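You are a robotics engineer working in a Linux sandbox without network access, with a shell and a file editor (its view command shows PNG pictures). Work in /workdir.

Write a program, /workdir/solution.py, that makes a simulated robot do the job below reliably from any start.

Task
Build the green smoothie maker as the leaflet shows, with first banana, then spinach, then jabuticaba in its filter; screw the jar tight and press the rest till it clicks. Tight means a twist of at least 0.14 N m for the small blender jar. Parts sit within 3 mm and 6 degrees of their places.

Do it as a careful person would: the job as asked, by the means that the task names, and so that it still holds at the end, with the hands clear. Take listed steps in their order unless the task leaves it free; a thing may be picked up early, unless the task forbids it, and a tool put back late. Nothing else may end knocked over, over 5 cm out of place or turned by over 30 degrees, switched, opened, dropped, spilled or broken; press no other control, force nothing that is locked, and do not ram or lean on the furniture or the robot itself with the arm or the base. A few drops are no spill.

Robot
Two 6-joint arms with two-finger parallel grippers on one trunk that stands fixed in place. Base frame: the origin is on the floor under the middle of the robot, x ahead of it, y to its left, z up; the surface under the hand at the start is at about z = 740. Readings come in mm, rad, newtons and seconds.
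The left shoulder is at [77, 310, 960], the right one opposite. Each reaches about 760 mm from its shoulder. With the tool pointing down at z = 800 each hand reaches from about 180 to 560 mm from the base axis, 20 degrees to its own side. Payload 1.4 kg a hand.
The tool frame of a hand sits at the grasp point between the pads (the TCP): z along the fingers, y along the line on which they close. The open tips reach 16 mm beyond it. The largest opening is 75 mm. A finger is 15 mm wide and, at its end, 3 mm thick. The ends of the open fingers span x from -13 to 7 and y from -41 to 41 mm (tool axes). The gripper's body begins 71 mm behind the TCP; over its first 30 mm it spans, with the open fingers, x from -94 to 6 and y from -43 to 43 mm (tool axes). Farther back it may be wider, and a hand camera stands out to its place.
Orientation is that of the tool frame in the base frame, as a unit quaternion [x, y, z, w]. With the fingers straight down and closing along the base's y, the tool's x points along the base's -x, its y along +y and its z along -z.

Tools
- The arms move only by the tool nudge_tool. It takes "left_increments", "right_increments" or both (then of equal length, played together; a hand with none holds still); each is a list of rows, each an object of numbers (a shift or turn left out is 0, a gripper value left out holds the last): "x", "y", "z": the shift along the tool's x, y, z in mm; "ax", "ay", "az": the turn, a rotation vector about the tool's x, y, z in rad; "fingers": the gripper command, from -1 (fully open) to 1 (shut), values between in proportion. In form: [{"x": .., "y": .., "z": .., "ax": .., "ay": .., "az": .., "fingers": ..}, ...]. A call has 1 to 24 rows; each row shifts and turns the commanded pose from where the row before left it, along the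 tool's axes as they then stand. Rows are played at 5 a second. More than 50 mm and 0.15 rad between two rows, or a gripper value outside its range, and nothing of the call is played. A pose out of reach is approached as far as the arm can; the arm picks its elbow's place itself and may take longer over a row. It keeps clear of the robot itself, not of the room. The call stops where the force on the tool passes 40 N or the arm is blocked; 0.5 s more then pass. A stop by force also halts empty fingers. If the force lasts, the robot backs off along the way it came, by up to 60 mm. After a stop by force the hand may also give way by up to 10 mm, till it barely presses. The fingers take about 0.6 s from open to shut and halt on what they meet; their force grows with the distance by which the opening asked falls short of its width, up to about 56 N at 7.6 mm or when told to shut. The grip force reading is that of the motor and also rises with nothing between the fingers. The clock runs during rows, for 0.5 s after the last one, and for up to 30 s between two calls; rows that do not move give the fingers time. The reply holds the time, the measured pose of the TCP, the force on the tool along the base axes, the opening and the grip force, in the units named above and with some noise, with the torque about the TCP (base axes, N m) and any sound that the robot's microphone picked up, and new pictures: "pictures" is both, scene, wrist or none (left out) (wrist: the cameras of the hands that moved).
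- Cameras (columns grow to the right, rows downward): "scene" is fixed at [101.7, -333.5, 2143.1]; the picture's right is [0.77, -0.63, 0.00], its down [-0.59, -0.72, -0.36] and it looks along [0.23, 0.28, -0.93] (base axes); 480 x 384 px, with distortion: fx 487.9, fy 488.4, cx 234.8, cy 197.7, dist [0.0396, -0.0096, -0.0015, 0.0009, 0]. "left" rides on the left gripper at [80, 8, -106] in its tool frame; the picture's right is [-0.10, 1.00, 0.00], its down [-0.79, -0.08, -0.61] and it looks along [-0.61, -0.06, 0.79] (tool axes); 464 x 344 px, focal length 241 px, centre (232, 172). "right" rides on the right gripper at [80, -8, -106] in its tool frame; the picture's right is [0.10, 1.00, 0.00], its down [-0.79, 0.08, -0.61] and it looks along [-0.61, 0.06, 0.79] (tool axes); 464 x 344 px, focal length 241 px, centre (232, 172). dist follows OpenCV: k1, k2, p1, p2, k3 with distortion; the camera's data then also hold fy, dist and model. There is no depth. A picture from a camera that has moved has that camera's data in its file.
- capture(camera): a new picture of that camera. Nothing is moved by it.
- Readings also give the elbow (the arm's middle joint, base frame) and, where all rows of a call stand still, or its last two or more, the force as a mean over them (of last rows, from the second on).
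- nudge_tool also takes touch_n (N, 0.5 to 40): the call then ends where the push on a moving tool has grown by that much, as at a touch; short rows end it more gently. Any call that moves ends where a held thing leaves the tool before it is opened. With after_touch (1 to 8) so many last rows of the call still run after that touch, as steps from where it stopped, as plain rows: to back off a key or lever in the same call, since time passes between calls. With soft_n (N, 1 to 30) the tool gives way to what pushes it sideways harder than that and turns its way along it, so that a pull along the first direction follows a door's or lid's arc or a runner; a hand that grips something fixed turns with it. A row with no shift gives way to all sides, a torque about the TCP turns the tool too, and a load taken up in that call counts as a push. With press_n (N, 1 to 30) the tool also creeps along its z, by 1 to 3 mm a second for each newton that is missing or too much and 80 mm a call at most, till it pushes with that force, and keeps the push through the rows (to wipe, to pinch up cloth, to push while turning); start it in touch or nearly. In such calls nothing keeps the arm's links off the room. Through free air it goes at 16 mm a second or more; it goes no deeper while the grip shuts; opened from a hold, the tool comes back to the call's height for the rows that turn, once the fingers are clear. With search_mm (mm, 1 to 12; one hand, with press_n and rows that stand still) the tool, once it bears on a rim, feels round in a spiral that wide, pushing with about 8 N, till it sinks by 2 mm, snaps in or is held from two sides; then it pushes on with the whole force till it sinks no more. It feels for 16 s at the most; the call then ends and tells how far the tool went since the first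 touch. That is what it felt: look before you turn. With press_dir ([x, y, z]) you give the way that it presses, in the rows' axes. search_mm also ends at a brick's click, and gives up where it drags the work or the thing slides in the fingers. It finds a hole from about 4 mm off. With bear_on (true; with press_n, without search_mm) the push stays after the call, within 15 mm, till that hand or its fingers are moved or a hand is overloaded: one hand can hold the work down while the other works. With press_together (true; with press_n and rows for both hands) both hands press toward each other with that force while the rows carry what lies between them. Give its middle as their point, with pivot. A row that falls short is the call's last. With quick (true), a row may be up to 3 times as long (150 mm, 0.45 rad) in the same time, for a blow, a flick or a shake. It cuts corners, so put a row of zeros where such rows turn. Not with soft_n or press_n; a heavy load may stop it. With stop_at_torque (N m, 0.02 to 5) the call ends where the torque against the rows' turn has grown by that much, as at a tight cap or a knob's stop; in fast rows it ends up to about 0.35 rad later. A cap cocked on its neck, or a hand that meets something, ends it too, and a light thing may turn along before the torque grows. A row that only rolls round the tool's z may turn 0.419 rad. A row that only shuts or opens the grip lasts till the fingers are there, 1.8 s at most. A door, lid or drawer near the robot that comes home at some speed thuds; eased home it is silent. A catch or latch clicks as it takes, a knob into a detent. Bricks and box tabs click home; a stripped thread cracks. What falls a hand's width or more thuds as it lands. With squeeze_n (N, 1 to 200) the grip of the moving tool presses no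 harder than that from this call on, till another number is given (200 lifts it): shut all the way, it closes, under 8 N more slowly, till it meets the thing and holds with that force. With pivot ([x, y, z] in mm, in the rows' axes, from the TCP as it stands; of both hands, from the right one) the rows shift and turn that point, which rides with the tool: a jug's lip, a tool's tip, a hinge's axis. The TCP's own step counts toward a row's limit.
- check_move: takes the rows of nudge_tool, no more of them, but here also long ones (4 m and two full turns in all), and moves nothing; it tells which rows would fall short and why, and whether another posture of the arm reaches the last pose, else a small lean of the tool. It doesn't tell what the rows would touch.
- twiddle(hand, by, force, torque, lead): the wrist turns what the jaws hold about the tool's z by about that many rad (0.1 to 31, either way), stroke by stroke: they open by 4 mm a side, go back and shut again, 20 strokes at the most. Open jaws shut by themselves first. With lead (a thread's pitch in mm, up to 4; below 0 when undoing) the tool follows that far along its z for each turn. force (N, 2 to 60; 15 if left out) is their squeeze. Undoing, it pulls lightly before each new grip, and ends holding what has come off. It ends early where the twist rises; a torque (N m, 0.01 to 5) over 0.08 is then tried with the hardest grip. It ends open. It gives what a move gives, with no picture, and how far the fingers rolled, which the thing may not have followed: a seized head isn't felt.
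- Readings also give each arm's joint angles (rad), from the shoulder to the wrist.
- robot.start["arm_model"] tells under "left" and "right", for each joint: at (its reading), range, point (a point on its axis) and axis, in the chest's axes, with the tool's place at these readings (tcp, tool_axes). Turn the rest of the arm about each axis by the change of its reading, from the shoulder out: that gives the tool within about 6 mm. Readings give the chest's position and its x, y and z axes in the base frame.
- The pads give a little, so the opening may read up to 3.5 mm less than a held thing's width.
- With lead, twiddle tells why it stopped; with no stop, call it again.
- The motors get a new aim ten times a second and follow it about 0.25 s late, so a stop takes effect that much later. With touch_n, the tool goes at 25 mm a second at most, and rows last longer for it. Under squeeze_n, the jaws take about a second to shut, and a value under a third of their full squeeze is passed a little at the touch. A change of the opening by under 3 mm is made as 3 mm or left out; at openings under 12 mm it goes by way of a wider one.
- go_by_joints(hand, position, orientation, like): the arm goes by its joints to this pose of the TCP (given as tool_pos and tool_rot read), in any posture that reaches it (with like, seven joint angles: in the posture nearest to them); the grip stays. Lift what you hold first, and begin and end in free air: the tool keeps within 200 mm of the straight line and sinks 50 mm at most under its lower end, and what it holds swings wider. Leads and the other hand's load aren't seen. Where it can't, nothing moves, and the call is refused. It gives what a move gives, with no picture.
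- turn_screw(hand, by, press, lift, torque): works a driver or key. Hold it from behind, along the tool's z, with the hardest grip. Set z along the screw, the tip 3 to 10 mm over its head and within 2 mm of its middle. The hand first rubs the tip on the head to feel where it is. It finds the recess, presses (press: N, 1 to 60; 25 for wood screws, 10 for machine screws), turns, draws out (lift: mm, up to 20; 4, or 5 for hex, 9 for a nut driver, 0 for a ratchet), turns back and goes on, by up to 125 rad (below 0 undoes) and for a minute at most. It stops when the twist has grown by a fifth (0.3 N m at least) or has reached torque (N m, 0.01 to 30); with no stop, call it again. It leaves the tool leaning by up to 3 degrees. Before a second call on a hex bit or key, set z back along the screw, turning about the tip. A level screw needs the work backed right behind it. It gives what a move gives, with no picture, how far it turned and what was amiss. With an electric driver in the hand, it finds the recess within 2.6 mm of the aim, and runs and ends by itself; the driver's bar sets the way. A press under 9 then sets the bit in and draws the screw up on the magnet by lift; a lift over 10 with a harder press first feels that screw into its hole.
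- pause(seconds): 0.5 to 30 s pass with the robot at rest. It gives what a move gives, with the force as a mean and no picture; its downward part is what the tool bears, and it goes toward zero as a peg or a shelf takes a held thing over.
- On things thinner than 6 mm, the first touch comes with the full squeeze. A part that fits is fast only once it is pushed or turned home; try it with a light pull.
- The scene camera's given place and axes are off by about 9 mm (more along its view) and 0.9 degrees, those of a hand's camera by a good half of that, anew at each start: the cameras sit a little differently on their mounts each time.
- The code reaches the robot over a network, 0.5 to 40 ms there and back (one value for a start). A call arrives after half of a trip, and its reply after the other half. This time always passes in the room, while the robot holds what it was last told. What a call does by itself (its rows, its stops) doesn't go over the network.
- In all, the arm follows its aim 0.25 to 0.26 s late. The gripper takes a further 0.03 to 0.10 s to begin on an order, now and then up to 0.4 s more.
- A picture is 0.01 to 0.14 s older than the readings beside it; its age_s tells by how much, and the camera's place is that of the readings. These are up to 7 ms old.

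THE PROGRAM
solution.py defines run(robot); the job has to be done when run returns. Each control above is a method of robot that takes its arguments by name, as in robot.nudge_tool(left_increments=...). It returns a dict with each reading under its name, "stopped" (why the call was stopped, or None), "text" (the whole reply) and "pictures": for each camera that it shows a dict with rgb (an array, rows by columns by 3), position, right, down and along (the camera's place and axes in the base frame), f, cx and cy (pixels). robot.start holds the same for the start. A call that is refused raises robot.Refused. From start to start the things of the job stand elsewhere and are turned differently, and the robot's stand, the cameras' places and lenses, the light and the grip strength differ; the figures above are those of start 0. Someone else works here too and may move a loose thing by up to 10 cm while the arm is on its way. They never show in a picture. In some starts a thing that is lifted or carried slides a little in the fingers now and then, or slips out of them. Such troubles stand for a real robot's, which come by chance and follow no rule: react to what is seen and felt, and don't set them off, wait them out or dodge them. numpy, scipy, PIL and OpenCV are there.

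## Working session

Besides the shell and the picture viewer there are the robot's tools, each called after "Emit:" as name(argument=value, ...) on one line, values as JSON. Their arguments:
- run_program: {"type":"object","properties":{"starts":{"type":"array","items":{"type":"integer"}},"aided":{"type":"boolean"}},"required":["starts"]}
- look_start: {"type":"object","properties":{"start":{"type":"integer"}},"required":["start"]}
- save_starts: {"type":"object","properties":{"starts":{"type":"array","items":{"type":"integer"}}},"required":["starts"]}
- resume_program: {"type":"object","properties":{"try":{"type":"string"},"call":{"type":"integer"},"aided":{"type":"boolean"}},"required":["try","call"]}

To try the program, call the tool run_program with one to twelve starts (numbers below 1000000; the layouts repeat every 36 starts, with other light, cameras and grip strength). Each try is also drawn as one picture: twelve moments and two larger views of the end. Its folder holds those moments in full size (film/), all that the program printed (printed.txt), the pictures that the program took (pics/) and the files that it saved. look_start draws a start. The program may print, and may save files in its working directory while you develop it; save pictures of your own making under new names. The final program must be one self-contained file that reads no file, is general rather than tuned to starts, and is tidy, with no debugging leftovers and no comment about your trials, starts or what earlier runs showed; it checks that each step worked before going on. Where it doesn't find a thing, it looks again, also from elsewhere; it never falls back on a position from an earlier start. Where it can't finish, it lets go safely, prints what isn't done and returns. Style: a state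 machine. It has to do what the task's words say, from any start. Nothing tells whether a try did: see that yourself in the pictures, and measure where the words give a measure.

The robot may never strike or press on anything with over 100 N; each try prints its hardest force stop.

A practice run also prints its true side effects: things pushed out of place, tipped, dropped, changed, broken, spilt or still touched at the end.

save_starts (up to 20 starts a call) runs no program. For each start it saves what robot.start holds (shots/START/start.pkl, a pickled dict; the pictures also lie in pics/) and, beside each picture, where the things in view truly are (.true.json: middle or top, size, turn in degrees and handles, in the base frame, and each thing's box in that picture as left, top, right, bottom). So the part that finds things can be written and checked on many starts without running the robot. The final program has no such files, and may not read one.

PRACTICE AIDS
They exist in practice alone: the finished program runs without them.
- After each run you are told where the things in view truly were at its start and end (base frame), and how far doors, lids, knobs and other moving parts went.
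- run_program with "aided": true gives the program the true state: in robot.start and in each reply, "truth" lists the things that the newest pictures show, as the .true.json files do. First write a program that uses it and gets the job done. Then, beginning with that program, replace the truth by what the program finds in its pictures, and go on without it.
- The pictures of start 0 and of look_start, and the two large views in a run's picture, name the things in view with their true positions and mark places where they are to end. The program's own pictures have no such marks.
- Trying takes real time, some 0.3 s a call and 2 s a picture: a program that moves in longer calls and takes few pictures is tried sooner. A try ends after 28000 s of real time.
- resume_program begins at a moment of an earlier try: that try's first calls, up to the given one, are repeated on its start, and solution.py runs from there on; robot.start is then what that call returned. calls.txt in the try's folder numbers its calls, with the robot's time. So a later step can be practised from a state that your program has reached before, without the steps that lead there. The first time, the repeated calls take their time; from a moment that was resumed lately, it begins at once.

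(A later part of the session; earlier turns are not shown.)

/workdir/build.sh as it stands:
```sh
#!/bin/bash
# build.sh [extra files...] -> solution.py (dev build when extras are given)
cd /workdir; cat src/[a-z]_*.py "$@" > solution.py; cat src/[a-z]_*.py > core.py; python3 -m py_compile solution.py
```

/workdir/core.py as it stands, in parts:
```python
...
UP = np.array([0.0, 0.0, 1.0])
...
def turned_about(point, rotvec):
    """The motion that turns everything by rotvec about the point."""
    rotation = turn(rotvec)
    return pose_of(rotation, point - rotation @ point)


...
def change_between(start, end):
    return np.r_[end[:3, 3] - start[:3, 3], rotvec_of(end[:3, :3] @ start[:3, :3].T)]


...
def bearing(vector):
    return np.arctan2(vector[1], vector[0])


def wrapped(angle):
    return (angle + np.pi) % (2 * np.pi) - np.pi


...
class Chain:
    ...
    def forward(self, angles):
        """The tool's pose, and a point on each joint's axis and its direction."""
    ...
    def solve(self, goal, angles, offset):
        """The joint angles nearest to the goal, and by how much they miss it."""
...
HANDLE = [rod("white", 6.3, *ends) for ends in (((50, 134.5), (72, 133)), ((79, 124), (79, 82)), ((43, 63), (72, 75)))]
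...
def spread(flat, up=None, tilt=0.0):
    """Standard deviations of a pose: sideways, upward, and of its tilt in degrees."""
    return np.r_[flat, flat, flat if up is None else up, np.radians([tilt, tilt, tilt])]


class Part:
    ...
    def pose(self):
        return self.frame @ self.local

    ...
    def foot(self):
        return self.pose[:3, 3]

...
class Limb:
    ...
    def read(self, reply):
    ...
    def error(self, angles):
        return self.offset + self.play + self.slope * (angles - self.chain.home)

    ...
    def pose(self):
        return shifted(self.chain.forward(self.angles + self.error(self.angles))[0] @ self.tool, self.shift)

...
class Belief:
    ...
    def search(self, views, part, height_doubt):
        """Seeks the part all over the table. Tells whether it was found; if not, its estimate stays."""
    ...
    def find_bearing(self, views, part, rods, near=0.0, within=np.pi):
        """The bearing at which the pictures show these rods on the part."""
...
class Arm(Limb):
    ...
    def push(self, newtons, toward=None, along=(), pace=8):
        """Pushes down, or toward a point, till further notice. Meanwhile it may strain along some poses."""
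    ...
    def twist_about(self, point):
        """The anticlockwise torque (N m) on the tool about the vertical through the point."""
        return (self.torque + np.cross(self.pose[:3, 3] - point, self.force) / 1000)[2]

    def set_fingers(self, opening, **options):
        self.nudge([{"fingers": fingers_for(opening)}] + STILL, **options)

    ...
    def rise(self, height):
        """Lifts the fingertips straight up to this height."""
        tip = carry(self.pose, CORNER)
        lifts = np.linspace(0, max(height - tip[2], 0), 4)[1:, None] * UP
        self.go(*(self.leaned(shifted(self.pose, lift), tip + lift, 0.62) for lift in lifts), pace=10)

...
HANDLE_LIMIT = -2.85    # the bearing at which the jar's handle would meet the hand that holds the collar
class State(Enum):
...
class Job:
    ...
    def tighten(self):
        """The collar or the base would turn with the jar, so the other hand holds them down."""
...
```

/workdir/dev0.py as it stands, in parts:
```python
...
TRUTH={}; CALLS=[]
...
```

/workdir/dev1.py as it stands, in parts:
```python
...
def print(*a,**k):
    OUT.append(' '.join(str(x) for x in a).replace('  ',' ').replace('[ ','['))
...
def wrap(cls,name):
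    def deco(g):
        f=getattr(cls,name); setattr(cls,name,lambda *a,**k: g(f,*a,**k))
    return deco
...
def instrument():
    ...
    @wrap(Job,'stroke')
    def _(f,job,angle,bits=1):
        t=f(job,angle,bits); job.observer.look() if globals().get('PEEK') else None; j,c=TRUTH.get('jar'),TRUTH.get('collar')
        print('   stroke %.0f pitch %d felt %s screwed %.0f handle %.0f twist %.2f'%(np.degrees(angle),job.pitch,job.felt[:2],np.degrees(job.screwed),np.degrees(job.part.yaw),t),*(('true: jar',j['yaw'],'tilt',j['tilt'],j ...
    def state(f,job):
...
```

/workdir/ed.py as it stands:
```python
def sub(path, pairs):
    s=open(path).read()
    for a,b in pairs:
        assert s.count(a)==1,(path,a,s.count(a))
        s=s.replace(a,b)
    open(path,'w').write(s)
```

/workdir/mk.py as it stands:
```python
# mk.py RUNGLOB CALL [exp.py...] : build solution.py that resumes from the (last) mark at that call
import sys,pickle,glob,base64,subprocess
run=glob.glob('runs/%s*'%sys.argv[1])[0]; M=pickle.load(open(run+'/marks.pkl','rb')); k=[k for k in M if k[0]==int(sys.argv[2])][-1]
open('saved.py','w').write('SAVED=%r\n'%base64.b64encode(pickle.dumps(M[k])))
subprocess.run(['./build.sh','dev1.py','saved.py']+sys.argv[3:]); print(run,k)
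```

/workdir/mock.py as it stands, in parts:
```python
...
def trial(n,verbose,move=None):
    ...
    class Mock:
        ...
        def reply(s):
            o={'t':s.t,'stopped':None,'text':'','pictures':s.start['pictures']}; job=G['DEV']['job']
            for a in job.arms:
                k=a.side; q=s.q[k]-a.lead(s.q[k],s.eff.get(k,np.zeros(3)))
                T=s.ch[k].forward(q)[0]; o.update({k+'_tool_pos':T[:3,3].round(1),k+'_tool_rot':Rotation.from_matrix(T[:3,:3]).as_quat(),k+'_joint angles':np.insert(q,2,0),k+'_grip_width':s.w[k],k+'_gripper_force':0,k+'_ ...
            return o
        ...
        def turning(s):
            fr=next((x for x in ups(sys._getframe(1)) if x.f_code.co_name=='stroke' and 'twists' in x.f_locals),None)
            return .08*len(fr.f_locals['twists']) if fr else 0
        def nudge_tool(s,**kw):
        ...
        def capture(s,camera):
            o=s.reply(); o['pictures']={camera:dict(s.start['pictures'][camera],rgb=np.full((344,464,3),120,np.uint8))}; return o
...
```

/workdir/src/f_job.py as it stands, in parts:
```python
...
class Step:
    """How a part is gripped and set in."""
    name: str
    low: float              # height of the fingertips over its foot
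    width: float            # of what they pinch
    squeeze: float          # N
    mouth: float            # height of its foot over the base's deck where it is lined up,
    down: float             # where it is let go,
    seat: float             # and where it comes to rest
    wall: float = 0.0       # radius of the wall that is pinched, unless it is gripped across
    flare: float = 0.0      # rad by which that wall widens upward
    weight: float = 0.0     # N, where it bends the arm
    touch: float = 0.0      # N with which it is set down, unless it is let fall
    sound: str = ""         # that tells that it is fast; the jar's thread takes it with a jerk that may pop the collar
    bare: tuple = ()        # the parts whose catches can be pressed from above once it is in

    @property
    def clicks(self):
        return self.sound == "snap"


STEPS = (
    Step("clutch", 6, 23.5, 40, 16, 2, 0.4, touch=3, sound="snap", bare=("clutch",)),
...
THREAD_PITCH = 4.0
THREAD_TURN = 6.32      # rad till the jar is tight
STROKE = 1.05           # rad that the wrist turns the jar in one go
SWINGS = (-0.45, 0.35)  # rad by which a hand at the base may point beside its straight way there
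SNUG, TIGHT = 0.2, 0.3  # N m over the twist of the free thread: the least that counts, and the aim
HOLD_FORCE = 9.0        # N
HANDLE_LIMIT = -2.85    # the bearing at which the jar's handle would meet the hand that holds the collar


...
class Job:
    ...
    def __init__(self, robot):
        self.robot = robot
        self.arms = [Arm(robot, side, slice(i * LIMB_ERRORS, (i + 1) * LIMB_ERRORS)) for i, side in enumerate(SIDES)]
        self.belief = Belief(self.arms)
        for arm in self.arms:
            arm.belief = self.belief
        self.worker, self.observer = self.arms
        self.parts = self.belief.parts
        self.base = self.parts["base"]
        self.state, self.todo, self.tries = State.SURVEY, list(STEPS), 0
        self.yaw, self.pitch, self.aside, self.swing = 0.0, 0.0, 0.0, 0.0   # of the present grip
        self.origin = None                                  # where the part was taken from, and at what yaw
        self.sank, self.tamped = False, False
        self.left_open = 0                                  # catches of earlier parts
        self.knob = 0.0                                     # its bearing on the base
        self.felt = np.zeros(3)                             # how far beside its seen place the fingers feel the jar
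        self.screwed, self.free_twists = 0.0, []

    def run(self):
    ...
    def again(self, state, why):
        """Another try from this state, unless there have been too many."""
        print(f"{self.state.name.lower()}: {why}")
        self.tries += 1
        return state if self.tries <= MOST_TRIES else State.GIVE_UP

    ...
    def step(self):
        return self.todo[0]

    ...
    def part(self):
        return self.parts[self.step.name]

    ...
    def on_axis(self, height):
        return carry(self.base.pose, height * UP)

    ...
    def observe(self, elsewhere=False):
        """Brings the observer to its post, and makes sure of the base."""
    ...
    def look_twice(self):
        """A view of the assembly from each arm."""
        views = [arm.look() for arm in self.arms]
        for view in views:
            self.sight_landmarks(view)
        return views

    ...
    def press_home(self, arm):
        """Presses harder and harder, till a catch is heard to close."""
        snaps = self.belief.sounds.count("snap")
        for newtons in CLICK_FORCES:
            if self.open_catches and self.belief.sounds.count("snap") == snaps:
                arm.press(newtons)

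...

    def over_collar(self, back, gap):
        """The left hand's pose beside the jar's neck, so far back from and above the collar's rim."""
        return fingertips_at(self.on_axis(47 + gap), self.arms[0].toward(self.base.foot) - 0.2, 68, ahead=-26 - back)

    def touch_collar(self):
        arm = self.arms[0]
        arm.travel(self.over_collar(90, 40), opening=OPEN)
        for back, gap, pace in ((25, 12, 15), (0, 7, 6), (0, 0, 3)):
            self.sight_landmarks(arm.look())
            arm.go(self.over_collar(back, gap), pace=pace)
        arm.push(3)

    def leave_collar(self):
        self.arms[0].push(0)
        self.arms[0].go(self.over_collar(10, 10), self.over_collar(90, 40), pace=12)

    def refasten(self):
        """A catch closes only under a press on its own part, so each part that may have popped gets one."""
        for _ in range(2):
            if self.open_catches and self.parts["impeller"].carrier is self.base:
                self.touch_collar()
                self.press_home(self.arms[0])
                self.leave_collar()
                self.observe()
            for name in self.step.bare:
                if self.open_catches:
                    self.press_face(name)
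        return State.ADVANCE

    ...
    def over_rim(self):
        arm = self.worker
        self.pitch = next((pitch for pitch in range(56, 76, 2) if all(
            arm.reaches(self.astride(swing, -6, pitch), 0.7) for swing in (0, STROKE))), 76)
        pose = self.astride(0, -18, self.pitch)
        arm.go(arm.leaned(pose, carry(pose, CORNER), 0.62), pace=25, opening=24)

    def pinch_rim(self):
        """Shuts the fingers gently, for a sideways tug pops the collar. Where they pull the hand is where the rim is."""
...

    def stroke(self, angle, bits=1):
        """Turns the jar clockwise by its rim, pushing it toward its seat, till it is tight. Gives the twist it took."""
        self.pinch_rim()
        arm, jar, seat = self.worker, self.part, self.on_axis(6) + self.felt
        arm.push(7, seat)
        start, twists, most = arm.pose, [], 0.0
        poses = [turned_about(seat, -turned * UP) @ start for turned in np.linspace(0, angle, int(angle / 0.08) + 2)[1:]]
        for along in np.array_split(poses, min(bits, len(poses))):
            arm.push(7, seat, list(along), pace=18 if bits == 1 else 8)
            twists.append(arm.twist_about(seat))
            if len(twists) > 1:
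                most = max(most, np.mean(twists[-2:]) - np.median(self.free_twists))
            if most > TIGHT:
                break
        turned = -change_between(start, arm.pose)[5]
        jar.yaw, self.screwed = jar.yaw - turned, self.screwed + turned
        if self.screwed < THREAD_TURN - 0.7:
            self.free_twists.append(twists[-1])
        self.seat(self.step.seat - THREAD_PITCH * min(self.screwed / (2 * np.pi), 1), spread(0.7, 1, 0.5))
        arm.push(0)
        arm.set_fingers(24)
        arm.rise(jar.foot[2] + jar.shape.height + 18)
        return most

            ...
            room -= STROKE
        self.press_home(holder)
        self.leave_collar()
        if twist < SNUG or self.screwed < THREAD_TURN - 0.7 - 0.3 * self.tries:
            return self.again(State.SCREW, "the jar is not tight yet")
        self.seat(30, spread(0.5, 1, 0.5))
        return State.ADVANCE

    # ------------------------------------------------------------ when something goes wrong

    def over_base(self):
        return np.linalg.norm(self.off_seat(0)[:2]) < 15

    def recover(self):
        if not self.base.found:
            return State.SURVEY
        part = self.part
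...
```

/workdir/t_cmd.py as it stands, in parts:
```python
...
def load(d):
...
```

```bash
cd /workdir && grep -v "look\|squeeze_n': 7" runs/049_start13/log.txt | grep -v "^ final" | cut -c1-190 | head -70
```

```text
== CHECK jar #297 t447 try0
  jar est [0.1 -2.1 37.1] tilt 0.7 | err [0.4 -2.3 0.1] true tilt 0 yaw -80
== SCREW jar #299 t447 try0
  settle [-2.7 -1.4 1.9] -> [-0.7 -0.2 -0.2] 2
  #307 t462 r {'squeeze_n': 200} f [-0.1 0.8 0. ] w 4.0 gf 56.9 |  tw0.01
  stroke 60 pitch 56 felt [-0.4 0.4] screwed 59 handle -143 twist 0.00 true: jar -141.0 tilt 0 36.0 coll -132.0 8.0 base -83.0
  settle [-1.5 -3.3 3.6] -> [-0.1 0.5 -0.4] 6
  #324 t496 r {'squeeze_n': 200} f [-0.7 -0.1 -0.2] w 3.6 gf 6.8 |  tw-0.06
  stroke 60 pitch 56 felt [-0.4 0.4] screwed 119 handle 158 twist 0.00 true: jar 157.0 tilt 0 35.0 coll -134.0 8.0 base -83.0
  settle [-2. -1.3 1.6] -> [0.7 -0.2 0.4] 6
  #341 t532 r {'squeeze_n': 200} f [1.5 0.4 1.9] w 3.6 gf 56.7 |  tw-0.04
  stroke 60 pitch 56 felt [0.2 -0.2] screwed 178 handle 99 twist 0.00 true: jar 94.0 tilt 0 34.0 coll -136.0 8.0 base -83.0
  settle [-1.3 -1.8 1. ] -> [-0.4 0.  0.3] 1
  #353 t558 r {'squeeze_n': 200} f [-0.5 -0.6 0.2] w 2.9 gf 57.2 |  tw-0.02
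  stroke 60 pitch 56 felt [-0.2 0.2] screwed 237 handle 39 twist 0.00 true: jar 33.0 tilt 0 34.0 coll -137.0 8.0 base -83.0
  settle [-2.2 -2.7 4.8] -> [0.3 -0.2 1. ] 5
  #369 t591 r {'squeeze_n': 200} f [-1.3 -0.1 -0.3] w 3.6 gf 57.3 |  tw-0.02
  stroke 60 pitch 56 felt [0.2 -0.2] screwed 297 handle -20 twist 0.00 true: jar -27.0 tilt 0 33.0 coll -139.0 8.0 base -83.0
== TIGHTEN jar #375 t605 try0
  press 12 l
  press 17 l
  #390 t640 l f [-2.  2.1 3.5] w 74.9 gf 2.0 | heard: snap
  press 22 l
  settle [-1.4 -2.2 5.8] -> [-0.5 0.2 -0.9] 4
  #399 t657 r {'squeeze_n': 200} f [0.2 -1.6 0.9] w 3.2 gf 57.1 |  tw0.16 tw0.16 tw0.13 tw0.07 tw0.09 tw0.13 tw0.16 tw0.14 tw0.23 tw0.08 tw0.38 tw0.18
  stroke 60 pitch 56 felt [-1.2 1.3] screwed 347 handle -71 twist 0.30 true: jar -82.0 tilt 0 31.0 coll -140.0 6.0 base -83.0
== ADVANCE jar #419 t697 try0
== LOCATE filter #419 t697 try0
Not done: filter, banana, spinach, jabuticaba, lid, cap.
```

```bash
cd /workdir && python3 - <<'E'
import re,glob,pickle
for run in sorted(glob.glob('runs/043*')):
    L=pickle.load(open(run+'/looks.pkl','rb')); txt=open(run+'/log.txt').read()
    m=re.search(r'== SCREW jar #(\d+)',txt); c0=int(m[1])
    T=[l['truth'] for l in L if l['call']<=c0][-1]; r0=T['jar']['yaw']-T['collar']['yaw']
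    print(run[5:],'rel0',r0)
    seg=txt[m.start():txt.index('== LOCATE filter')]
    tw=[]
    for line in seg.split('\n'):
        tw+=re.findall(r'tw(-?\d\.\d\d)',line)
        k=re.search(r'screwed (\d+).*true: jar (\S+) tilt \S+ (\S+) coll (\S+) (\S+)',line)
        if k:
            t=(r0-(float(k[2])-float(k[4])))%360; t+=360*(t<int(k[1])-120)
            print('   %s/%d z%.0f'%(k[1],t,float(k[3])-float(k[5])),' '.join(x.replace('0.','.') for x in tw),end='\n' if len(tw)>1 else ';'); tw=[]
    print()
E
```

```text
043_start10 rel0 9.0
   59/57 z29 .05;   118/113 z28 .04;   177/170 z27 -.00;   237/226 z26 .03;   267/257 z26 .13;   297/284 z25 .08;   356/343 z25 .12 .14 .14 -.04 .10 .12 -.01 .11 .11 .09 -.00 .10 .11 .06
   382/360 z24 .10 .22 .18 .18 .32 .30 .80

043_start11 rel0 15.0
   59/58 z28 .06;   118/116 z28 .11;   176/174 z27 .03;   235/233 z26 .03;   294/291 z25 .04;   352/348 z24 .04 .09 .13 .08 .11 .08 .14 .11 -.01 .06 .15 .08 .09 .20
   372/360 z24 .22 .25 .35 .33 .60

043_start12 rel0 59.0
   58/58 z28 .07;   117/118 z28 .04;   176/173 z27 -.04;   235/231 z26 -.03;   293/292 z25 .03;   351/352 z24 .11 .16 .15 .18 .15 .22 .14 .08 .11 .02 .15 .15 .18 .26
   370/360 z24 .14 .31 .32 .28 .54

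043_start13 rel0 49.0
   59/57 z28 .01;   119/116 z27 .07;   179/176 z26 .00;   238/235 z26 -.02;   297/293 z25 -.04;   356/351 z24 .08 .11 .13 .15 .12 .10 .13 .12 .07 .13 .03 .10 .12 .24
   367/360 z24 .21 .34 .52

043_start14 rel0 50.0
   59/56 z28 -.01;   118/113 z27 -.03;   177/172 z26 .01;   236/232 z26 .06;   294/289 z25 .03;   353/344 z24 .10 .16 .15 .19 .13 .07 .10 .10 .05 .10 .11 .02 .01 .15
   413/360 z24 .16 .40 .18 .32 .25 .30 .25 .14 .14 .08 .10 .04 .18 .18
   439/360 z24 .21 .21 .33 .25 .25 .08 -.00

043_start15 rel0 54.0
   59/59 z28 .10;   118/120 z28 .04;   177/177 z27 .03;   236/236 z26 .03;   295/297 z25 .00;   355/352 z25 .15 .14 .16 .14 .10 .11 .12 .10 .08 .09 .03 .03 .20 .19
   366/353 z25 .23 .22 .50
```

```bash
cd /workdir && cat > x_a.py <<'E'
TIGHT=1.2; HANDLE_LIMIT=-2.85
def experiment(job):
    R=job.arms[1]
    @wrap(Arm,'twist_about')
    def _(f,arm,p):
        t=f(arm,p); pose,pts,ax=arm.chain.forward(arm.angles+arm.error(arm.angles))
        Jt=np.c_[np.cross(ax,p-arm.shift-pts),ax]; w=np.linalg.solve(Jt,arm.STIFFNESS*(arm.aim-arm.angles))
        o=arm.robot.pause(seconds=1.0); t2=(np.array(o['right_wrist_torque'])+np.cross(arm.pose[:3,3]-p,o['right_ft_force'])/1000)[2]
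        arm.robot.capture(camera='right')
        print('   read %.2f pause %.2f lag %.2f f %s M %s hand %.1f jar %d coll %d base %d'%(t,t2,-w[5]/1000,w[:3],w[3:5]/100,np.degrees(bearing(arm.pose[:3,2])),TRUTH['jar']['yaw'],TRUTH['collar']['yaw'],TRUTH['base']['yaw'])); return t
    job.belief.sounds=['pop']; job.state=State.TIGHTEN; job.tighten()
E
python3 mk.py 049_start13 375 x_a.py
```

```text
runs/049_start13 (375, 'TIGHTEN jar')
```

Emit:
resume_program(try="049_start13", call=375, aided=true)

```text
start 13: the program ran to its end; ended at 771 s after 105 calls; force stops 0; side effects: none; picture: runs/050_start13/film.png
truly, at the start (base frame, mm): green motor base middle [536.0, -23.0, 793.0], turned -84.0 degrees; jar pad middle [458.0, 383.0, 758.0], turned -85.0 degrees; impeller plate middle [352.0, 349.0, 759.0], turned -85.0 degrees; gasket middle [468.0, 248.0, 757.0], turned -85.0 degrees; filter tube middle [462.0, -394.0, 817.0], turned -94.0 degrees; banana chunk middle [348.0, -216.0, 768.0], turned -94.0 degrees; frozen spinach ball middle [343.0, -301.0, 764.0], turned -94.0 degrees; frozen jabuticaba middle [337.0, -386.0, 763.0], turned -94.0 degrees; drive clutch middle [356.0, 214.0, 756.0], turned -85.0 degrees; jar collar middle [565.0, 392.0, 769.0], turned -85.0 degrees; small blender jar middle [550.0, -273.0, 823.0], turned -94.0 degrees; black jar lid middle [576.0, 257.0, 761.0], turned -85.0 degrees; filler cap middle [557.0, -400.0, 762.0], turned -94.0 degrees; grey draining board middle [463.0, 313.0, 747.0], turned -85.0 degrees; beige fruit board middle [448.0, -308.0, 746.0], turned -94.0 degrees
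truly, at the end (base frame, mm): green motor base middle [536.0, -23.0, 793.0], turned -84.0 degrees; impeller plate middle [539.0, -23.0, 865.0], turned -145.0 degrees; gasket middle [540.0, -21.0, 860.0], turned -122.0 degrees; filter tube middle [462.0, -394.0, 817.0], turned -94.0 degrees; banana chunk middle [348.0, -216.0, 768.0], turned -94.0 degrees; frozen spinach ball middle [343.0, -301.0, 764.0], turned -94.0 degrees; jar collar middle [540.0, -23.0, 859.0], turned -143.0 degrees; small blender jar middle [539.0, -42.0, 938.0], turned -94.0 degrees; black jar lid middle [576.0, 257.0, 761.0], turned -85.0 degrees; filler cap middle [557.0, -400.0, 762.0], turned -94.0 degrees; grey draining board middle [463.0, 313.0, 747.0], turned -85.0 degrees; blender leaflet middle [817.0, 234.0, 873.0], turned -87.0 degrees; beige fruit board middle [448.0, -308.0, 746.0], turned -94.0 degrees
```

```bash
cd /workdir && grep -v "look\|squeeze_n': 7" runs/050_start13/log.txt | grep -v "^ final" | cut -c1-170 | head -70
```

```text
== TIGHTEN jar #375 t605 try0
  press 12 l
  press 17 l
  #390 t639 l f [-4.4 3.6 2.3] w 74.9 gf 2.6 | heard: snap
  press 22 l
  settle [-2.6 -1.8 4.8] -> [-0.4 0.1 -0.2] 9
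  #404 t665 r {'squeeze_n': 200} f [-1.9 -1. -0.1] w 3.6 gf 57.1 |  tw0.16
  #407 t671 r {'seconds': 1.0} f [2. -1.5 7.5] w 3.6 gf 56.9 | 
  read 0.16 pause 0.13 lag 0.63 f [-5.1 0.9 -8.4] M [5.2 -14.8] hand 45.0 jar -35 coll -141 base -83 tw-0.01
  #410 t674 r {'seconds': 1.0} f [1.4 -1.9 6.8] w 3.6 gf 56.7 | 
  read -0.01 pause 0.12 lag -0.01 f [-1.2 1.4 -6.6] M [-0.8 0.4] hand 40.2 jar -40 coll -141 base -83 tw0.60
  #413 t678 r {'seconds': 1.0} f [4.2 -2.  6.6] w 3.6 gf 57.5 | 
  read 0.60 pause 0.57 lag 0.75 f [-4.8 1.5 -7.7] M [2.6 -12.6] hand 36.9 jar -42 coll -141 base -83 tw0.13
  #416 t681 r {'seconds': 1.0} f [-0.1 -3.8 7. ] w 3.6 gf 56.8 | 
  read 0.13 pause 0.19 lag 0.42 f [-3.2 1.6 -6.9] M [1. -7.1] hand 32.1 jar -47 coll -141 base -83 tw0.18
  #419 t685 r {'seconds': 1.0} f [-0.5 -4.5 7.2] w 3.6 gf 56.6 | 
  read 0.18 pause 0.13 lag 0.80 f [-8.2 -0.4 -9.9] M [12.6 -29.7] hand 27.9 jar -52 coll -141 base -83 tw0.09
  #422 t688 r {'seconds': 1.0} f [-0.2 -2.4 5.8] w 3.6 gf 56.6 | 
  read 0.09 pause 0.15 lag 0.58 f [-7.9 -0.7 -10.5] M [14. -31.] hand 23.3 jar -57 coll -141 base -83 tw0.41
  #425 t692 r {'seconds': 1.0} f [1.7 -2.2 6.9] w 3.6 gf 57.2 | 
  read 0.41 pause 0.42 lag 0.75 f [-9.2 -0.9 -10.8] M [15. -36.7] hand 19.6 jar -60 coll -141 base -83 tw0.22
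  #428 t696 r {'seconds': 1.0} f [-1. -3.2 6.5] w 3.6 gf 56.9 | 
  read 0.22 pause 0.20 lag 0.52 f [-8.7 -1.4 -10. ] M [16.3 -33. ] hand 14.8 jar -64 coll -141 base -83 tw0.44
  #431 t699 r {'seconds': 1.0} f [1.9 -3.4 6.2] w 3.6 gf 57.0 | 
  read 0.44 pause 0.49 lag 0.76 f [-8.1 0.4 -9.5] M [9.1 -30.5] hand 11.5 jar -68 coll -141 base -83 tw0.11
  #434 t703 r {'seconds': 1.0} f [-1.5 -3.7 6.4] w 3.6 gf 56.6 | 
  read 0.11 pause 0.11 lag 0.11 f [-3.7 0.1 -8.3] M [7.9 -14.7] hand 5.8 jar -74 coll -141 base -83 tw0.25
  #437 t706 r {'seconds': 1.0} f [0.9 -3.5 5.4] w 3.6 gf 57.0 | 
  read 0.25 pause 0.26 lag 0.11 f [-4.8 -0. -8.7] M [8.4 -20.1] hand 1.7 jar -78 coll -142 base -83 tw0.82
  #440 t710 r {'seconds': 1.0} f [1.5 -4.2 5.3] w 4.0 gf 57.0 | 
  read 0.82 pause 0.86 lag 0.86 f [-6.5 1.8 -8.5] M [4.2 -23.1] hand -1.3 jar -79 coll -142 base -83 tw0.47
  #443 t713 r {'seconds': 1.0} f [-0.7 -4.7 4.7] w 3.6 gf 57.0 | 
  read 0.47 pause 0.41 lag -0.20 f [-8.2 -2.3 -10.6] M [16.6 -37.4] hand -6.7 jar -85 coll -142 base -83 tw0.27
  #446 t717 r {'seconds': 1.0} f [-1.2 -3.8 5. ] w 3.6 gf 56.8 | 
  read 0.27 pause 0.23 lag -0.44 f [-4.5 -1.5 -9.5] M [12.4 -23.3] hand -11.2 jar -91 coll -142 base -83
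  stroke 60 pitch 56 felt [-0.1 0.1] screwed 357 handle -80 twist 0.67 true: jar -91.0 tilt 0 31.0 coll -142.0 6.0 base -83.0
  settle [-1.4 -1.3 3. ] -> [0.  0.2 -0.1] 3
  #460 t740 r {'squeeze_n': 200} f [0.6 0. 0.9] w 3.6 gf 57.4 |  tw0.42
  #463 t746 r {'seconds': 1.0} f [2.2 -2.  6.3] w 3.6 gf 56.6 | 
  read 0.42 pause 0.39 lag 1.39 f [-8.6 0.9 -9. ] M [7.4 -26.1] hand 46.6 jar -93 coll -142 base -84 tw1.01
  #466 t749 r {'seconds': 1.0} f [4.5 -3.  5.3] w 4.0 gf 56.7 | 
  read 1.01 pause 0.98 lag 2.65 f [-15.6 -0.2 -10.4] M [15.1 -50. ] hand 43.6 jar -93 coll -142 base -84 tw1.30
  #469 t753 r {'seconds': 1.0} f [4.5 -3.  4.6] w 5.0 gf 56.6 | 
  read 1.30 pause 1.19 lag 2.32 f [-13.4  0.5 -8. ] M [8. -37.7] hand 39.6 jar -93 coll -142 base -84 tw1.39
  #472 t756 r {'seconds': 1.0} f [7.2 -1.5 4.2] w 5.8 gf 56.9 | 
  read 1.39 pause 1.38 lag 2.48 f [-14.6  0.7 -6.6] M [3.9 -38.9] hand 35.8 jar -93 coll -142 base -84
  stroke 60 pitch 56 felt [-0.1 0.1] screwed 369 handle -92 twist 1.37 true: jar -94.0 tilt 0 31.0 coll -143.0 6.0 base -84.0
```

```bash
cd /workdir && python3 - <<'E'
from ed import sub
s=open('src/f_job.py').read()
a=s.index("    def stroke(self, angle, bits=1):"); b=s.index("    # ------------------------------------------------------------ when something goes wrong")
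s=s[:a]+'''    def stroke(self, angle):
        """Turns the jar clockwise by its rim, pushing it toward its seat. Tells whether it stalled.

        Near the thread's end it goes bit by bit. The joints' friction shows as twist, but never twice running.
        """
        self.pinch_rim()
        arm, jar, seat = self.worker, self.part, self.on_axis(6) + self.felt
        arm.push(7, seat)
        start, twists, stalled = arm.pose, [0.0], False
        poses = [turned_about(seat, -turned * UP) @ start for turned in np.linspace(0, angle, int(angle / 0.08) + 2)[1:]]
        if self.screwed + angle < THREAD_TURN - 0.7:
            arm.push(7, seat, poses, pace=18)
        else:
            while poses and not stalled:
                arm.push(7, seat, [poses.pop(0)])
                twists.append(arm.twist_about(seat))
                stalled = min(twists[-2:]) > STALL or twists[-1] > 2 * STALL
        turned = -change_between(start, arm.pose)[5]
        jar.yaw, self.screwed = jar.yaw - turned, self.screwed + turned
        self.seat(self.step.seat - THREAD_PITCH * min(self.screwed / (2 * np.pi), 1), spread(0.7, 1, 0.5))
        arm.push(0)
        arm.set_fingers(24)
        arm.rise(jar.foot[2] + jar.shape.height + 18)
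        return stalled

    def screw(self):
        """Runs the jar down its thread, and leaves the handle where it has room to go on beside a hand on the collar."""
        self.observer, self.worker = self.arms
        self.observe()
        if self.screwed:
            self.part.yaw = self.belief.find_bearing(self.look_twice(), self.part, HANDLE, self.part.yaw, 1.2)
        angle = max(THREAD_TURN - 1.1 - self.screwed, 0)
        if not HANDLE_ROOM[0] + 1.0 < wrapped(self.part.yaw - angle) < HANDLE_ROOM[1] - 0.2:
            angle += (self.part.yaw - angle - HANDLE_ROOM[1] + 0.4) % (2 * np.pi)
        count = int(np.ceil(angle / STROKE))
        for _ in range(count):
            if self.stroke(angle / count):
                break
        return State.TIGHTEN

    def tighten(self):
        """The jar is tight when it stalls right after a fresh grip, or turns a loose collar along under the other hand."""
        holder, holding, tight = self.observer, self.collar_is_free, False
        self.over_rim()
        if holding:
            self.touch_collar()
            self.press_home(holder)
        for _ in range(4):
            before, room = self.screwed, wrapped(self.part.yaw) - HANDLE_ROOM[0] if holding else STROKE
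            if tight or room < 0.2:
                break
            if holding:
                holder.push(HOLD_FORCE)
            tight = self.stroke(min(STROKE, room)) and THREAD_TURN - 0.4 < self.screwed < before + 0.4
            tight |= holding and self.open_catches > 0 and self.screwed > THREAD_TURN + 0.5
            if holding:
                self.press_home(holder)
        if holding:
            self.leave_collar()
        if not tight:
            return self.again(State.SCREW, "the jar is not tight yet")
        self.seat(30.5, spread(0.5, 1, 0.5))
        return State.ADVANCE

'''+s[b:]
open('src/f_job.py','w').write(s)
sub('src/f_job.py',[
("SNUG, TIGHT = 0.2, 0.3  # N m over the twist of the free thread: the least that counts, and the aim\n","STALL = 0.5             # N m, as read; well over the twist that makes the jar tight\n"),
("HANDLE_LIMIT = -2.85    # the bearing at which the jar's handle would meet the hand that holds the collar\n","HANDLE_ROOM = (-2.85, 1.2)  # the bearings between which the jar's handle keeps clear of a hand on the collar\n"),
("        self.screwed, self.free_twists = 0.0, []\n","        self.screwed = 0.0                                  # rad\n"),
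('''    def over_collar(self, back, gap):''','''    @property
    def collar_is_free(self):
        jar = self.parts["jar"]
        return jar.carrier is not self.base or HANDLE_ROOM[0] - 0.1 < wrapped(jar.yaw) < HANDLE_ROOM[1]

    def over_collar(self, back, gap):'''),
('''self.parts["impeller"].carrier is self.base:''','''self.parts["impeller"].carrier is self.base and self.collar_is_free:'''),
])
sub('dev1.py',[("def _(f,job,angle,bits=1):\n        t=f(job,angle,bits)","def _(f,job,angle):\n        t=f(job,angle)"),("handle %.0f twist %.2f'","handle %.0f stalled %d'")])
sub('mock.py',[("[0,0,.5*(job.screwed","[0,0,.7*(job.screwed"),("return .08*len(fr.f_locals['twists'])","return .075*len(fr.f_locals['twists'])")])
E
./build.sh dev1.py && python3 mock.py 11 -p -v 2>&1 | grep "stroke\|^[a-zA-Z]" | cut -c1-100
```

```text
  stroke 60 pitch 56 felt [-0. 0.] screwed 60 handle -170 stalled 0 true: jar -99.0 tilt 0 -84.0 col
  stroke 60 pitch 56 felt [-0. 0.] screwed 119 handle 131 stalled 0 true: jar -99.0 tilt 0 -84.0 col
  stroke 60 pitch 56 felt [-0. 0.] screwed 179 handle 71 stalled 0 true: jar -99.0 tilt 0 -84.0 coll
  stroke 60 pitch 56 felt [-0. 0.] screwed 239 handle 11 stalled 0 true: jar -99.0 tilt 0 -84.0 coll
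  stroke 60 pitch 56 felt [-0. 0.] screwed 298 handle -48 stalled 0 true: jar -99.0 tilt 0 -84.0 col
  stroke 60 pitch 56 felt [-0. 0.] screwed 358 handle -108 stalled 0 true: jar -99.0 tilt 0 -84.0 co
  stroke 55 pitch 56 felt [-0. 0.] screwed 367 handle -117 stalled 1 true: jar -99.0 tilt 0 -84.0 co
The smoothie maker is built.
END t948 calls 711 looks 245 real 38 cpu 38
```

```bash
cd /workdir; ./build.sh dev1.py
```

```text
(no output)
```

Emit:
run_program(starts=[16,17,18,19,20,21,22,23], aided=true)

```text
start 16: the program ran to its end; ended at 1396 s after 900 calls; force stops 1, the hardest at 40 N; side effects: none; picture: runs/051_start16/film.png
truly, at the start (base frame, mm): green motor base middle [536.0, -18.0, 793.0], turned -120.0 degrees; jar pad middle [449.0, 341.0, 758.0], turned -89.0 degrees; impeller plate middle [341.0, 314.0, 759.0], turned -89.0 degrees; gasket middle [451.0, 206.0, 757.0], turned -89.0 degrees; filter tube middle [459.0, -394.0, 817.0], turned -91.0 degrees; banana chunk middle [336.0, -222.0, 768.0], turned -91.0 degrees; frozen spinach ball middle [335.0, -307.0, 764.0], turned -91.0 degrees; frozen jabuticaba middle [334.0, -392.0, 763.0], turned -91.0 degrees; drive clutch middle [336.0, 179.0, 756.0], turned -89.0 degrees; jar collar middle [557.0, 342.0, 769.0], turned -89.0 degrees; small blender jar middle [541.0, -269.0, 823.0], turned -91.0 degrees; black jar lid middle [559.0, 207.0, 761.0], turned -89.0 degrees; filler cap middle [554.0, -395.0, 762.0], turned -91.0 degrees; beige fruit board middle [440.0, -308.0, 746.0], turned -91.0 degrees; grey draining board middle [450.0, 271.0, 747.0], turned -89.0 degrees
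truly, at the end (base frame, mm): green motor base middle [536.0, -17.0, 793.0], turned -120.0 degrees; impeller plate middle [539.0, -20.0, 865.0], turned -139.0 degrees; gasket middle [539.0, -20.0, 860.0], turned -120.0 degrees; filter tube middle [539.0, -20.0, 928.0], turned -47.0 degrees; banana chunk middle [538.0, -20.0, 896.0], turned -76.0 degrees; frozen spinach ball middle [539.0, -19.0, 931.0], turned -59.0 degrees; frozen jabuticaba middle [539.0, -19.0, 959.0], turned -44.0 degrees; jar collar middle [539.0, -19.0, 859.0], turned -137.0 degrees; small blender jar middle [529.0, -35.0, 938.0], turned -125.0 degrees; black jar lid middle [539.0, -19.0, 1018.0], turned -112.0 degrees; filler cap middle [539.0, -19.0, 1034.0], turned -49.0 degrees; beige fruit board middle [440.0, -308.0, 746.0], turned -91.0 degrees; grey draining board middle [450.0, 271.0, 747.0], turned -89.0 degrees

start 17: the program ran to its end; ended at 1484 s after 940 calls; force stops 0; side effects: none; picture: runs/051_start17/film.png
truly, at the start (base frame, mm): green motor base middle [541.0, 51.0, 793.0], turned -90.0 degrees; jar pad middle [429.0, 362.0, 758.0], turned -90.0 degrees; impeller plate middle [321.0, 336.0, 759.0], turned -90.0 degrees; gasket middle [430.0, 227.0, 757.0], turned -90.0 degrees; filter tube middle [470.0, -383.0, 817.0], turned -92.0 degrees; banana chunk middle [352.0, -208.0, 768.0], turned -92.0 degrees; frozen spinach ball middle [348.0, -293.0, 764.0], turned -92.0 degrees; frozen jabuticaba middle [345.0, -378.0, 763.0], turned -92.0 degrees; drive clutch middle [315.0, 201.0, 756.0], turned -90.0 degrees; jar collar middle [537.0, 363.0, 769.0], turned -90.0 degrees; small blender jar middle [555.0, -261.0, 823.0], turned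 -92.0 degrees; black jar lid middle [538.0, 228.0, 761.0], turned -90.0 degrees; filler cap middle [565.0, -387.0, 762.0], turned -92.0 degrees; grey draining board middle [429.0, 292.0, 747.0], turned -90.0 degrees; beige fruit board middle [453.0, -297.0, 746.0], turned -92.0 degrees
truly, at the end (base frame, mm): green motor base middle [542.0, 51.0, 793.0], turned -90.0 degrees; impeller plate middle [544.0, 52.0, 865.0], turned -149.0 degrees; gasket middle [545.0, 52.0, 860.0], turned -131.0 degrees; filter tube middle [546.0, 52.0, 928.0], turned -44.0 degrees; banana chunk middle [547.0, 51.0, 896.0], turned -74.0 degrees; frozen spinach ball middle [547.0, 52.0, 931.0], turned -57.0 degrees; frozen jabuticaba middle [544.0, 52.0, 959.0], turned -45.0 degrees; jar collar middle [546.0, 51.0, 859.0], turned -149.0 degrees; small blender jar middle [542.0, 32.0, 938.0], turned -101.0 degrees; black jar lid middle [546.0, 51.0, 1018.0], turned -108.0 degrees; filler cap middle [546.0, 51.0, 1034.0], turned -46.0 degrees; grey draining board middle [429.0, 292.0, 747.0], turned -90.0 degrees; beige fruit board middle [453.0, -297.0, 746.0], turned -92.0 degrees

start 18: the program ran to its end; ended at 1679 s after 1038 calls; force stops 0; side effects: none; picture: runs/051_start18/film.png
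truly, at the start (base frame, mm): green motor base middle [548.0, 59.0, 793.0], turned -97.0 degrees; jar pad middle [467.0, 396.0, 758.0], turned -89.0 degrees; impeller plate middle [360.0, 368.0, 759.0], turned -89.0 degrees; gasket middle [471.0, 261.0, 757.0], turned -89.0 degrees; filter tube middle [473.0, -367.0, 817.0], turned -89.0 degrees; banana chunk middle [344.0, -200.0, 768.0], turned -89.0 degrees; frozen spinach ball middle [346.0, -285.0, 764.0], turned -89.0 degrees; frozen jabuticaba middle [348.0, -370.0, 763.0], turned -89.0 degrees; drive clutch middle [356.0, 233.0, 756.0], turned -89.0 degrees; jar collar middle [575.0, 399.0, 769.0], turned -89.0 degrees; small blender jar middle [550.0, -239.0, 823.0], turned -89.0 degrees; black jar lid middle [579.0, 264.0, 761.0], turned -89.0 degrees; filler cap middle [568.0, -365.0, 762.0], turned -89.0 degrees; beige fruit board middle [451.0, -283.0, 746.0], turned -89.0 degrees; grey draining board middle [469.0, 326.0, 747.0], turned -89.0 degrees
truly, at the end (base frame, mm): green motor base middle [548.0, 59.0, 793.0], turned -97.0 degrees; gasket middle [551.0, 59.0, 860.0], turned -117.0 degrees; filter tube middle [552.0, 60.0, 928.0], turned -43.0 degrees; banana chunk middle [552.0, 61.0, 896.0], turned -87.0 degrees; frozen spinach ball middle [552.0, 60.0, 931.0], turned -56.0 degrees; frozen jabuticaba middle [551.0, 62.0, 959.0], turned -39.0 degrees; jar collar middle [551.0, 58.0, 859.0], turned -128.0 degrees; small blender jar middle [551.0, 39.0, 938.0], turned -92.0 degrees; black jar lid middle [551.0, 58.0, 1018.0], turned -109.0 degrees; filler cap middle [551.0, 58.0, 1034.0], turned -42.0 degrees; beige fruit board middle [451.0, -283.0, 746.0], turned -89.0 degrees;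 grey draining board middle [469.0, 326.0, 747.0], turned -89.0 degrees

start 19: the program ran to its end; ended at 1239 s after 780 calls; force stops 0; side effects: none; picture: runs/051_start19/film.png
truly, at the start (base frame, mm): green motor base middle [520.0, 41.0, 793.0], turned -104.0 degrees; jar pad middle [441.0, 387.0, 758.0], turned -86.0 degrees; impeller plate middle [335.0, 353.0, 759.0], turned -86.0 degrees; gasket middle [451.0, 252.0, 757.0], turned -86.0 degrees; filter tube middle [470.0, -375.0, 817.0], turned -90.0 degrees; banana chunk middle [346.0, -205.0, 768.0], turned -90.0 degrees; frozen spinach ball middle [345.0, -290.0, 764.0], turned -90.0 degrees; frozen jabuticaba middle [345.0, -375.0, 763.0], turned -90.0 degrees; drive clutch middle [338.0, 218.0, 756.0], turned -86.0 degrees; jar collar middle [549.0, 395.0, 769.0], turned -86.0 degrees; small blender jar middle [550.0, -250.0, 823.0], turned -90.0 degrees; black jar lid middle [559.0, 260.0, 761.0], turned -86.0 degrees; filler cap middle [565.0, -375.0, 762.0], turned -90.0 degrees; grey draining board middle [446.0, 317.0, 747.0], turned -86.0 degrees; beige fruit board middle [450.0, -290.0, 746.0], turned -90.0 degrees
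truly, at the end (base frame, mm): green motor base middle [520.0, 41.0, 793.0], turned -104.0 degrees; impeller plate middle [524.0, 40.0, 865.0], turned -134.0 degrees; gasket middle [524.0, 40.0, 860.0], turned -115.0 degrees; filter tube middle [524.0, 40.0, 928.0], turned -44.0 degrees; banana chunk middle [524.0, 40.0, 896.0], turned -74.0 degrees; frozen spinach ball middle [523.0, 42.0, 931.0], turned -56.0 degrees; frozen jabuticaba middle [521.0, 41.0, 959.0], turned -40.0 degrees; jar collar middle [524.0, 40.0, 859.0], turned -132.0 degrees; small blender jar middle [520.0, 22.0, 938.0], turned -102.0 degrees; black jar lid middle [524.0, 40.0, 1018.0], turned -110.0 degrees; filler cap middle [524.0, 40.0, 1034.0], turned -45.0 degrees; grey draining board middle [446.0, 317.0, 747.0], turned -86.0 degrees; beige fruit board middle [450.0, -290.0, 746.0], turned -90.0 degrees

start 20: the program ran to its end; ended at 1411 s after 905 calls; force stops 0; side effects: none; picture: runs/051_start20/film.png
truly, at the start (base frame, mm): green motor base middle [576.0, 33.0, 793.0], turned -90.0 degrees; jar pad middle [438.0, 354.0, 758.0], turned -85.0 degrees; impeller plate middle [332.0, 320.0, 759.0], turned -85.0 degrees; gasket middle [448.0, 219.0, 757.0], turned -85.0 degrees; filter tube middle [483.0, -398.0, 817.0], turned -87.0 degrees; banana chunk middle [349.0, -234.0, 768.0], turned -87.0 degrees; frozen spinach ball middle [354.0, -319.0, 764.0], turned -87.0 degrees; frozen jabuticaba middle [358.0, -404.0, 763.0], turned -87.0 degrees; drive clutch middle [336.0, 185.0, 756.0], turned -85.0 degrees; jar collar middle [545.0, 363.0, 769.0], turned -85.0 degrees; small blender jar middle [557.0, -268.0, 823.0], turned -87.0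 degrees; black jar lid middle [556.0, 228.0, 761.0], turned -85.0 degrees; filler cap middle [578.0, -392.0, 762.0], turned -87.0 degrees; grey draining board middle [443.0, 284.0, 747.0], turned -85.0 degrees; beige fruit board middle [459.0, -314.0, 746.0], turned -87.0 degrees
truly, at the end (base frame, mm): green motor base middle [576.0, 33.0, 793.0], turned -91.0 degrees; gasket middle [579.0, 33.0, 860.0], turned -104.0 degrees; filter tube middle [579.0, 32.0, 928.0], turned -42.0 degrees; banana chunk middle [579.0, 33.0, 896.0], turned -95.0 degrees; frozen spinach ball middle [580.0, 31.0, 931.0], turned -50.0 degrees; frozen jabuticaba middle [578.0, 34.0, 959.0], turned -33.0 degrees; jar collar middle [580.0, 33.0, 859.0], turned -129.0 degrees; small blender jar middle [579.0, 14.0, 938.0], turned -95.0 degrees; black jar lid middle [580.0, 33.0, 1018.0], turned -104.0 degrees; filler cap middle [580.0, 33.0, 1034.0], turned -44.0 degrees; grey draining board middle [443.0, 285.0, 747.0], turned -85.0 degrees; beige fruit board middle [459.0, -314.0, 746.0], turned -87.0 degrees

start 21: the program ran to its end; ended at 1481 s after 977 calls; force stops 0; side effects: none; picture: runs/051_start21/film.png
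truly, at the start (base frame, mm): green motor base middle [524.0, 19.0, 793.0], turned -128.0 degrees; jar pad middle [460.0, 361.0, 758.0], turned -86.0 degrees; impeller plate middle [354.0, 329.0, 759.0], turned -86.0 degrees; gasket middle [469.0, 226.0, 757.0], turned -86.0 degrees; filter tube middle [452.0, -371.0, 817.0], turned -95.0 degrees; banana chunk middle [342.0, -191.0, 768.0], turned -95.0 degrees; frozen spinach ball middle [335.0, -275.0, 764.0], turned -95.0 degrees; frozen jabuticaba middle [328.0, -360.0, 763.0], turned -95.0 degrees; drive clutch middle [355.0, 194.0, 756.0], turned -86.0 degrees; jar collar middle [568.0, 368.0, 769.0], turned -86.0 degrees; small blender jar middle [543.0, -253.0, 823.0], turned -95.0 degrees; black jar lid middle [576.0, 233.0, 761.0], turned -86.0 degrees; filler cap middle [547.0, -379.0, 762.0], turned -95.0 degrees; grey draining board middle [464.0, 291.0, 747.0], turned -86.0 degrees; beige fruit board middle [440.0, -285.0, 746.0], turned -95.0 degrees
truly, at the end (base frame, mm): green motor base middle [522.0, 20.0, 793.0], turned -127.0 degrees; impeller plate middle [526.0, 18.0, 865.0], turned -108.0 degrees; gasket middle [525.0, 18.0, 860.0], turned -89.0 degrees; filter tube middle [526.0, 19.0, 928.0], turned -46.0 degrees; banana chunk middle [526.0, 18.0, 896.0], turned -82.0 degrees; frozen spinach ball middle [527.0, 20.0, 931.0], turned -66.0 degrees; frozen jabuticaba middle [524.0, 18.0, 959.0], turned -46.0 degrees; jar collar middle [526.0, 17.0, 859.0], turned -105.0 degrees; small blender jar middle [524.0, -2.0, 938.0], turned -95.0 degrees; black jar lid middle [526.0, 17.0, 1018.0], turned -111.0 degrees; filler cap middle [526.0, 17.0, 1034.0], turned -51.0 degrees; beige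 fruit board middle [440.0, -285.0, 746.0], turned -95.0 degrees; grey draining board middle [465.0, 291.0, 747.0], turned -86.0 degrees

start 22: the program ran to its end; ended at 1384 s after 863 calls; force stops 0; side effects: none; picture: runs/051_start22/film.png
truly, at the start (base frame, mm): green motor base middle [565.0, 63.0, 793.0], turned -93.0 degrees; jar pad middle [461.0, 373.0, 758.0], turned -92.0 degrees; impeller plate middle [352.0, 351.0, 759.0], turned -92.0 degrees; gasket middle [457.0, 238.0, 757.0], turned -92.0 degrees; filter tube middle [479.0, -389.0, 817.0], turned -82.0 degrees; banana chunk middle [332.0, -237.0, 768.0], turned -82.0 degrees; frozen spinach ball middle [344.0, -321.0, 764.0], turned -82.0 degrees; frozen jabuticaba middle [355.0, -406.0, 763.0], turned -82.0 degrees; drive clutch middle [342.0, 217.0, 756.0], turned -92.0 degrees; jar collar middle [569.0, 370.0, 769.0], turned -92.0 degrees; small blender jar middle [541.0, -254.0, 823.0], turned -82.0 degrees; black jar lid middle [565.0, 235.0, 761.0], turned -92.0 degrees; filler cap middle [573.0, -376.0, 762.0], turned -82.0 degrees; beige fruit board middle [448.0, -307.0, 746.0], turned -82.0 degrees; grey draining board middle [459.0, 303.0, 747.0], turned -92.0 degrees
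truly, at the end (base frame, mm): green motor base middle [565.0, 63.0, 793.0], turned -93.0 degrees; impeller plate middle [570.0, 64.0, 865.0], turned -143.0 degrees; gasket middle [569.0, 64.0, 860.0], turned -122.0 degrees; filter tube middle [568.0, 63.0, 928.0], turned -35.0 degrees; banana chunk middle [569.0, 62.0, 896.0], turned -84.0 degrees; frozen spinach ball middle [569.0, 64.0, 931.0], turned -43.0 degrees; frozen jabuticaba middle [566.0, 64.0, 959.0], turned -33.0 degrees; jar collar middle [569.0, 63.0, 859.0], turned -137.0 degrees; small blender jar middle [567.0, 44.0, 938.0], turned -97.0 degrees; black jar lid middle [569.0, 63.0, 1018.0], turned -109.0 degrees; filler cap middle [569.0, 63.0, 1034.0], turned -39.0 degrees; grey draining board middle [459.0, 303.0, 747.0], turned -92.0 degrees; beige fruit board middle [448.0, -307.0, 746.0], turned -82.0 degrees

start 23: the program ran to its end; ended at 1457 s after 941 calls; force stops 0; side effects: none; picture: runs/051_start23/film.png
truly, at the start (base frame, mm): green motor base middle [541.0, 42.0, 793.0], turned -53.0 degrees; jar pad middle [434.0, 392.0, 758.0], turned -85.0 degrees; impeller plate middle [329.0, 358.0, 759.0], turned -85.0 degrees; gasket middle [445.0, 257.0, 757.0], turned -85.0 degrees; filter tube middle [484.0, -368.0, 817.0], turned -87.0 degrees; banana chunk middle [350.0, -205.0, 768.0], turned -87.0 degrees; frozen spinach ball middle [355.0, -290.0, 764.0], turned -87.0 degrees; frozen jabuticaba middle [360.0, -375.0, 763.0], turned -87.0 degrees; drive clutch middle [332.0, 223.0, 756.0], turned -85.0 degrees; jar collar middle [542.0, 400.0, 769.0], turned -85.0 degrees; small blender jar middle [557.0, -238.0, 823.0], turned -87.0 degrees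; black jar lid middle [553.0, 266.0, 761.0], turned -85.0 degrees; filler cap middle [579.0, -362.0, 762.0], turned -87.0 degrees; grey draining board middle [440.0, 322.0, 747.0], turned -85.0 degrees; beige fruit board middle [459.0, -284.0, 746.0], turned -87.0 degrees
truly, at the end (base frame, mm): green motor base middle [540.0, 42.0, 793.0], turned -53.0 degrees; gasket middle [544.0, 45.0, 860.0], turned -112.0 degrees; filter tube middle [543.0, 45.0, 928.0], turned -42.0 degrees; banana chunk middle [543.0, 44.0, 896.0], turned -66.0 degrees; frozen spinach ball middle [543.0, 47.0, 931.0], turned -53.0 degrees; frozen jabuticaba middle [541.0, 45.0, 959.0], turned -39.0 degrees; jar collar middle [544.0, 44.0, 859.0], turned -132.0 degrees; small blender jar middle [555.0, 29.0, 938.0], turned -54.0 degrees; black jar lid middle [544.0, 44.0, 1018.0], turned -109.0 degrees; filler cap middle [544.0, 44.0, 1034.0], turned -45.0 degrees; grey draining board middle [440.0, 322.0, 747.0], turned -85.0 degrees; beige fruit board middle [459.0, -284.0, 746.0], turned -87.0 degrees
```

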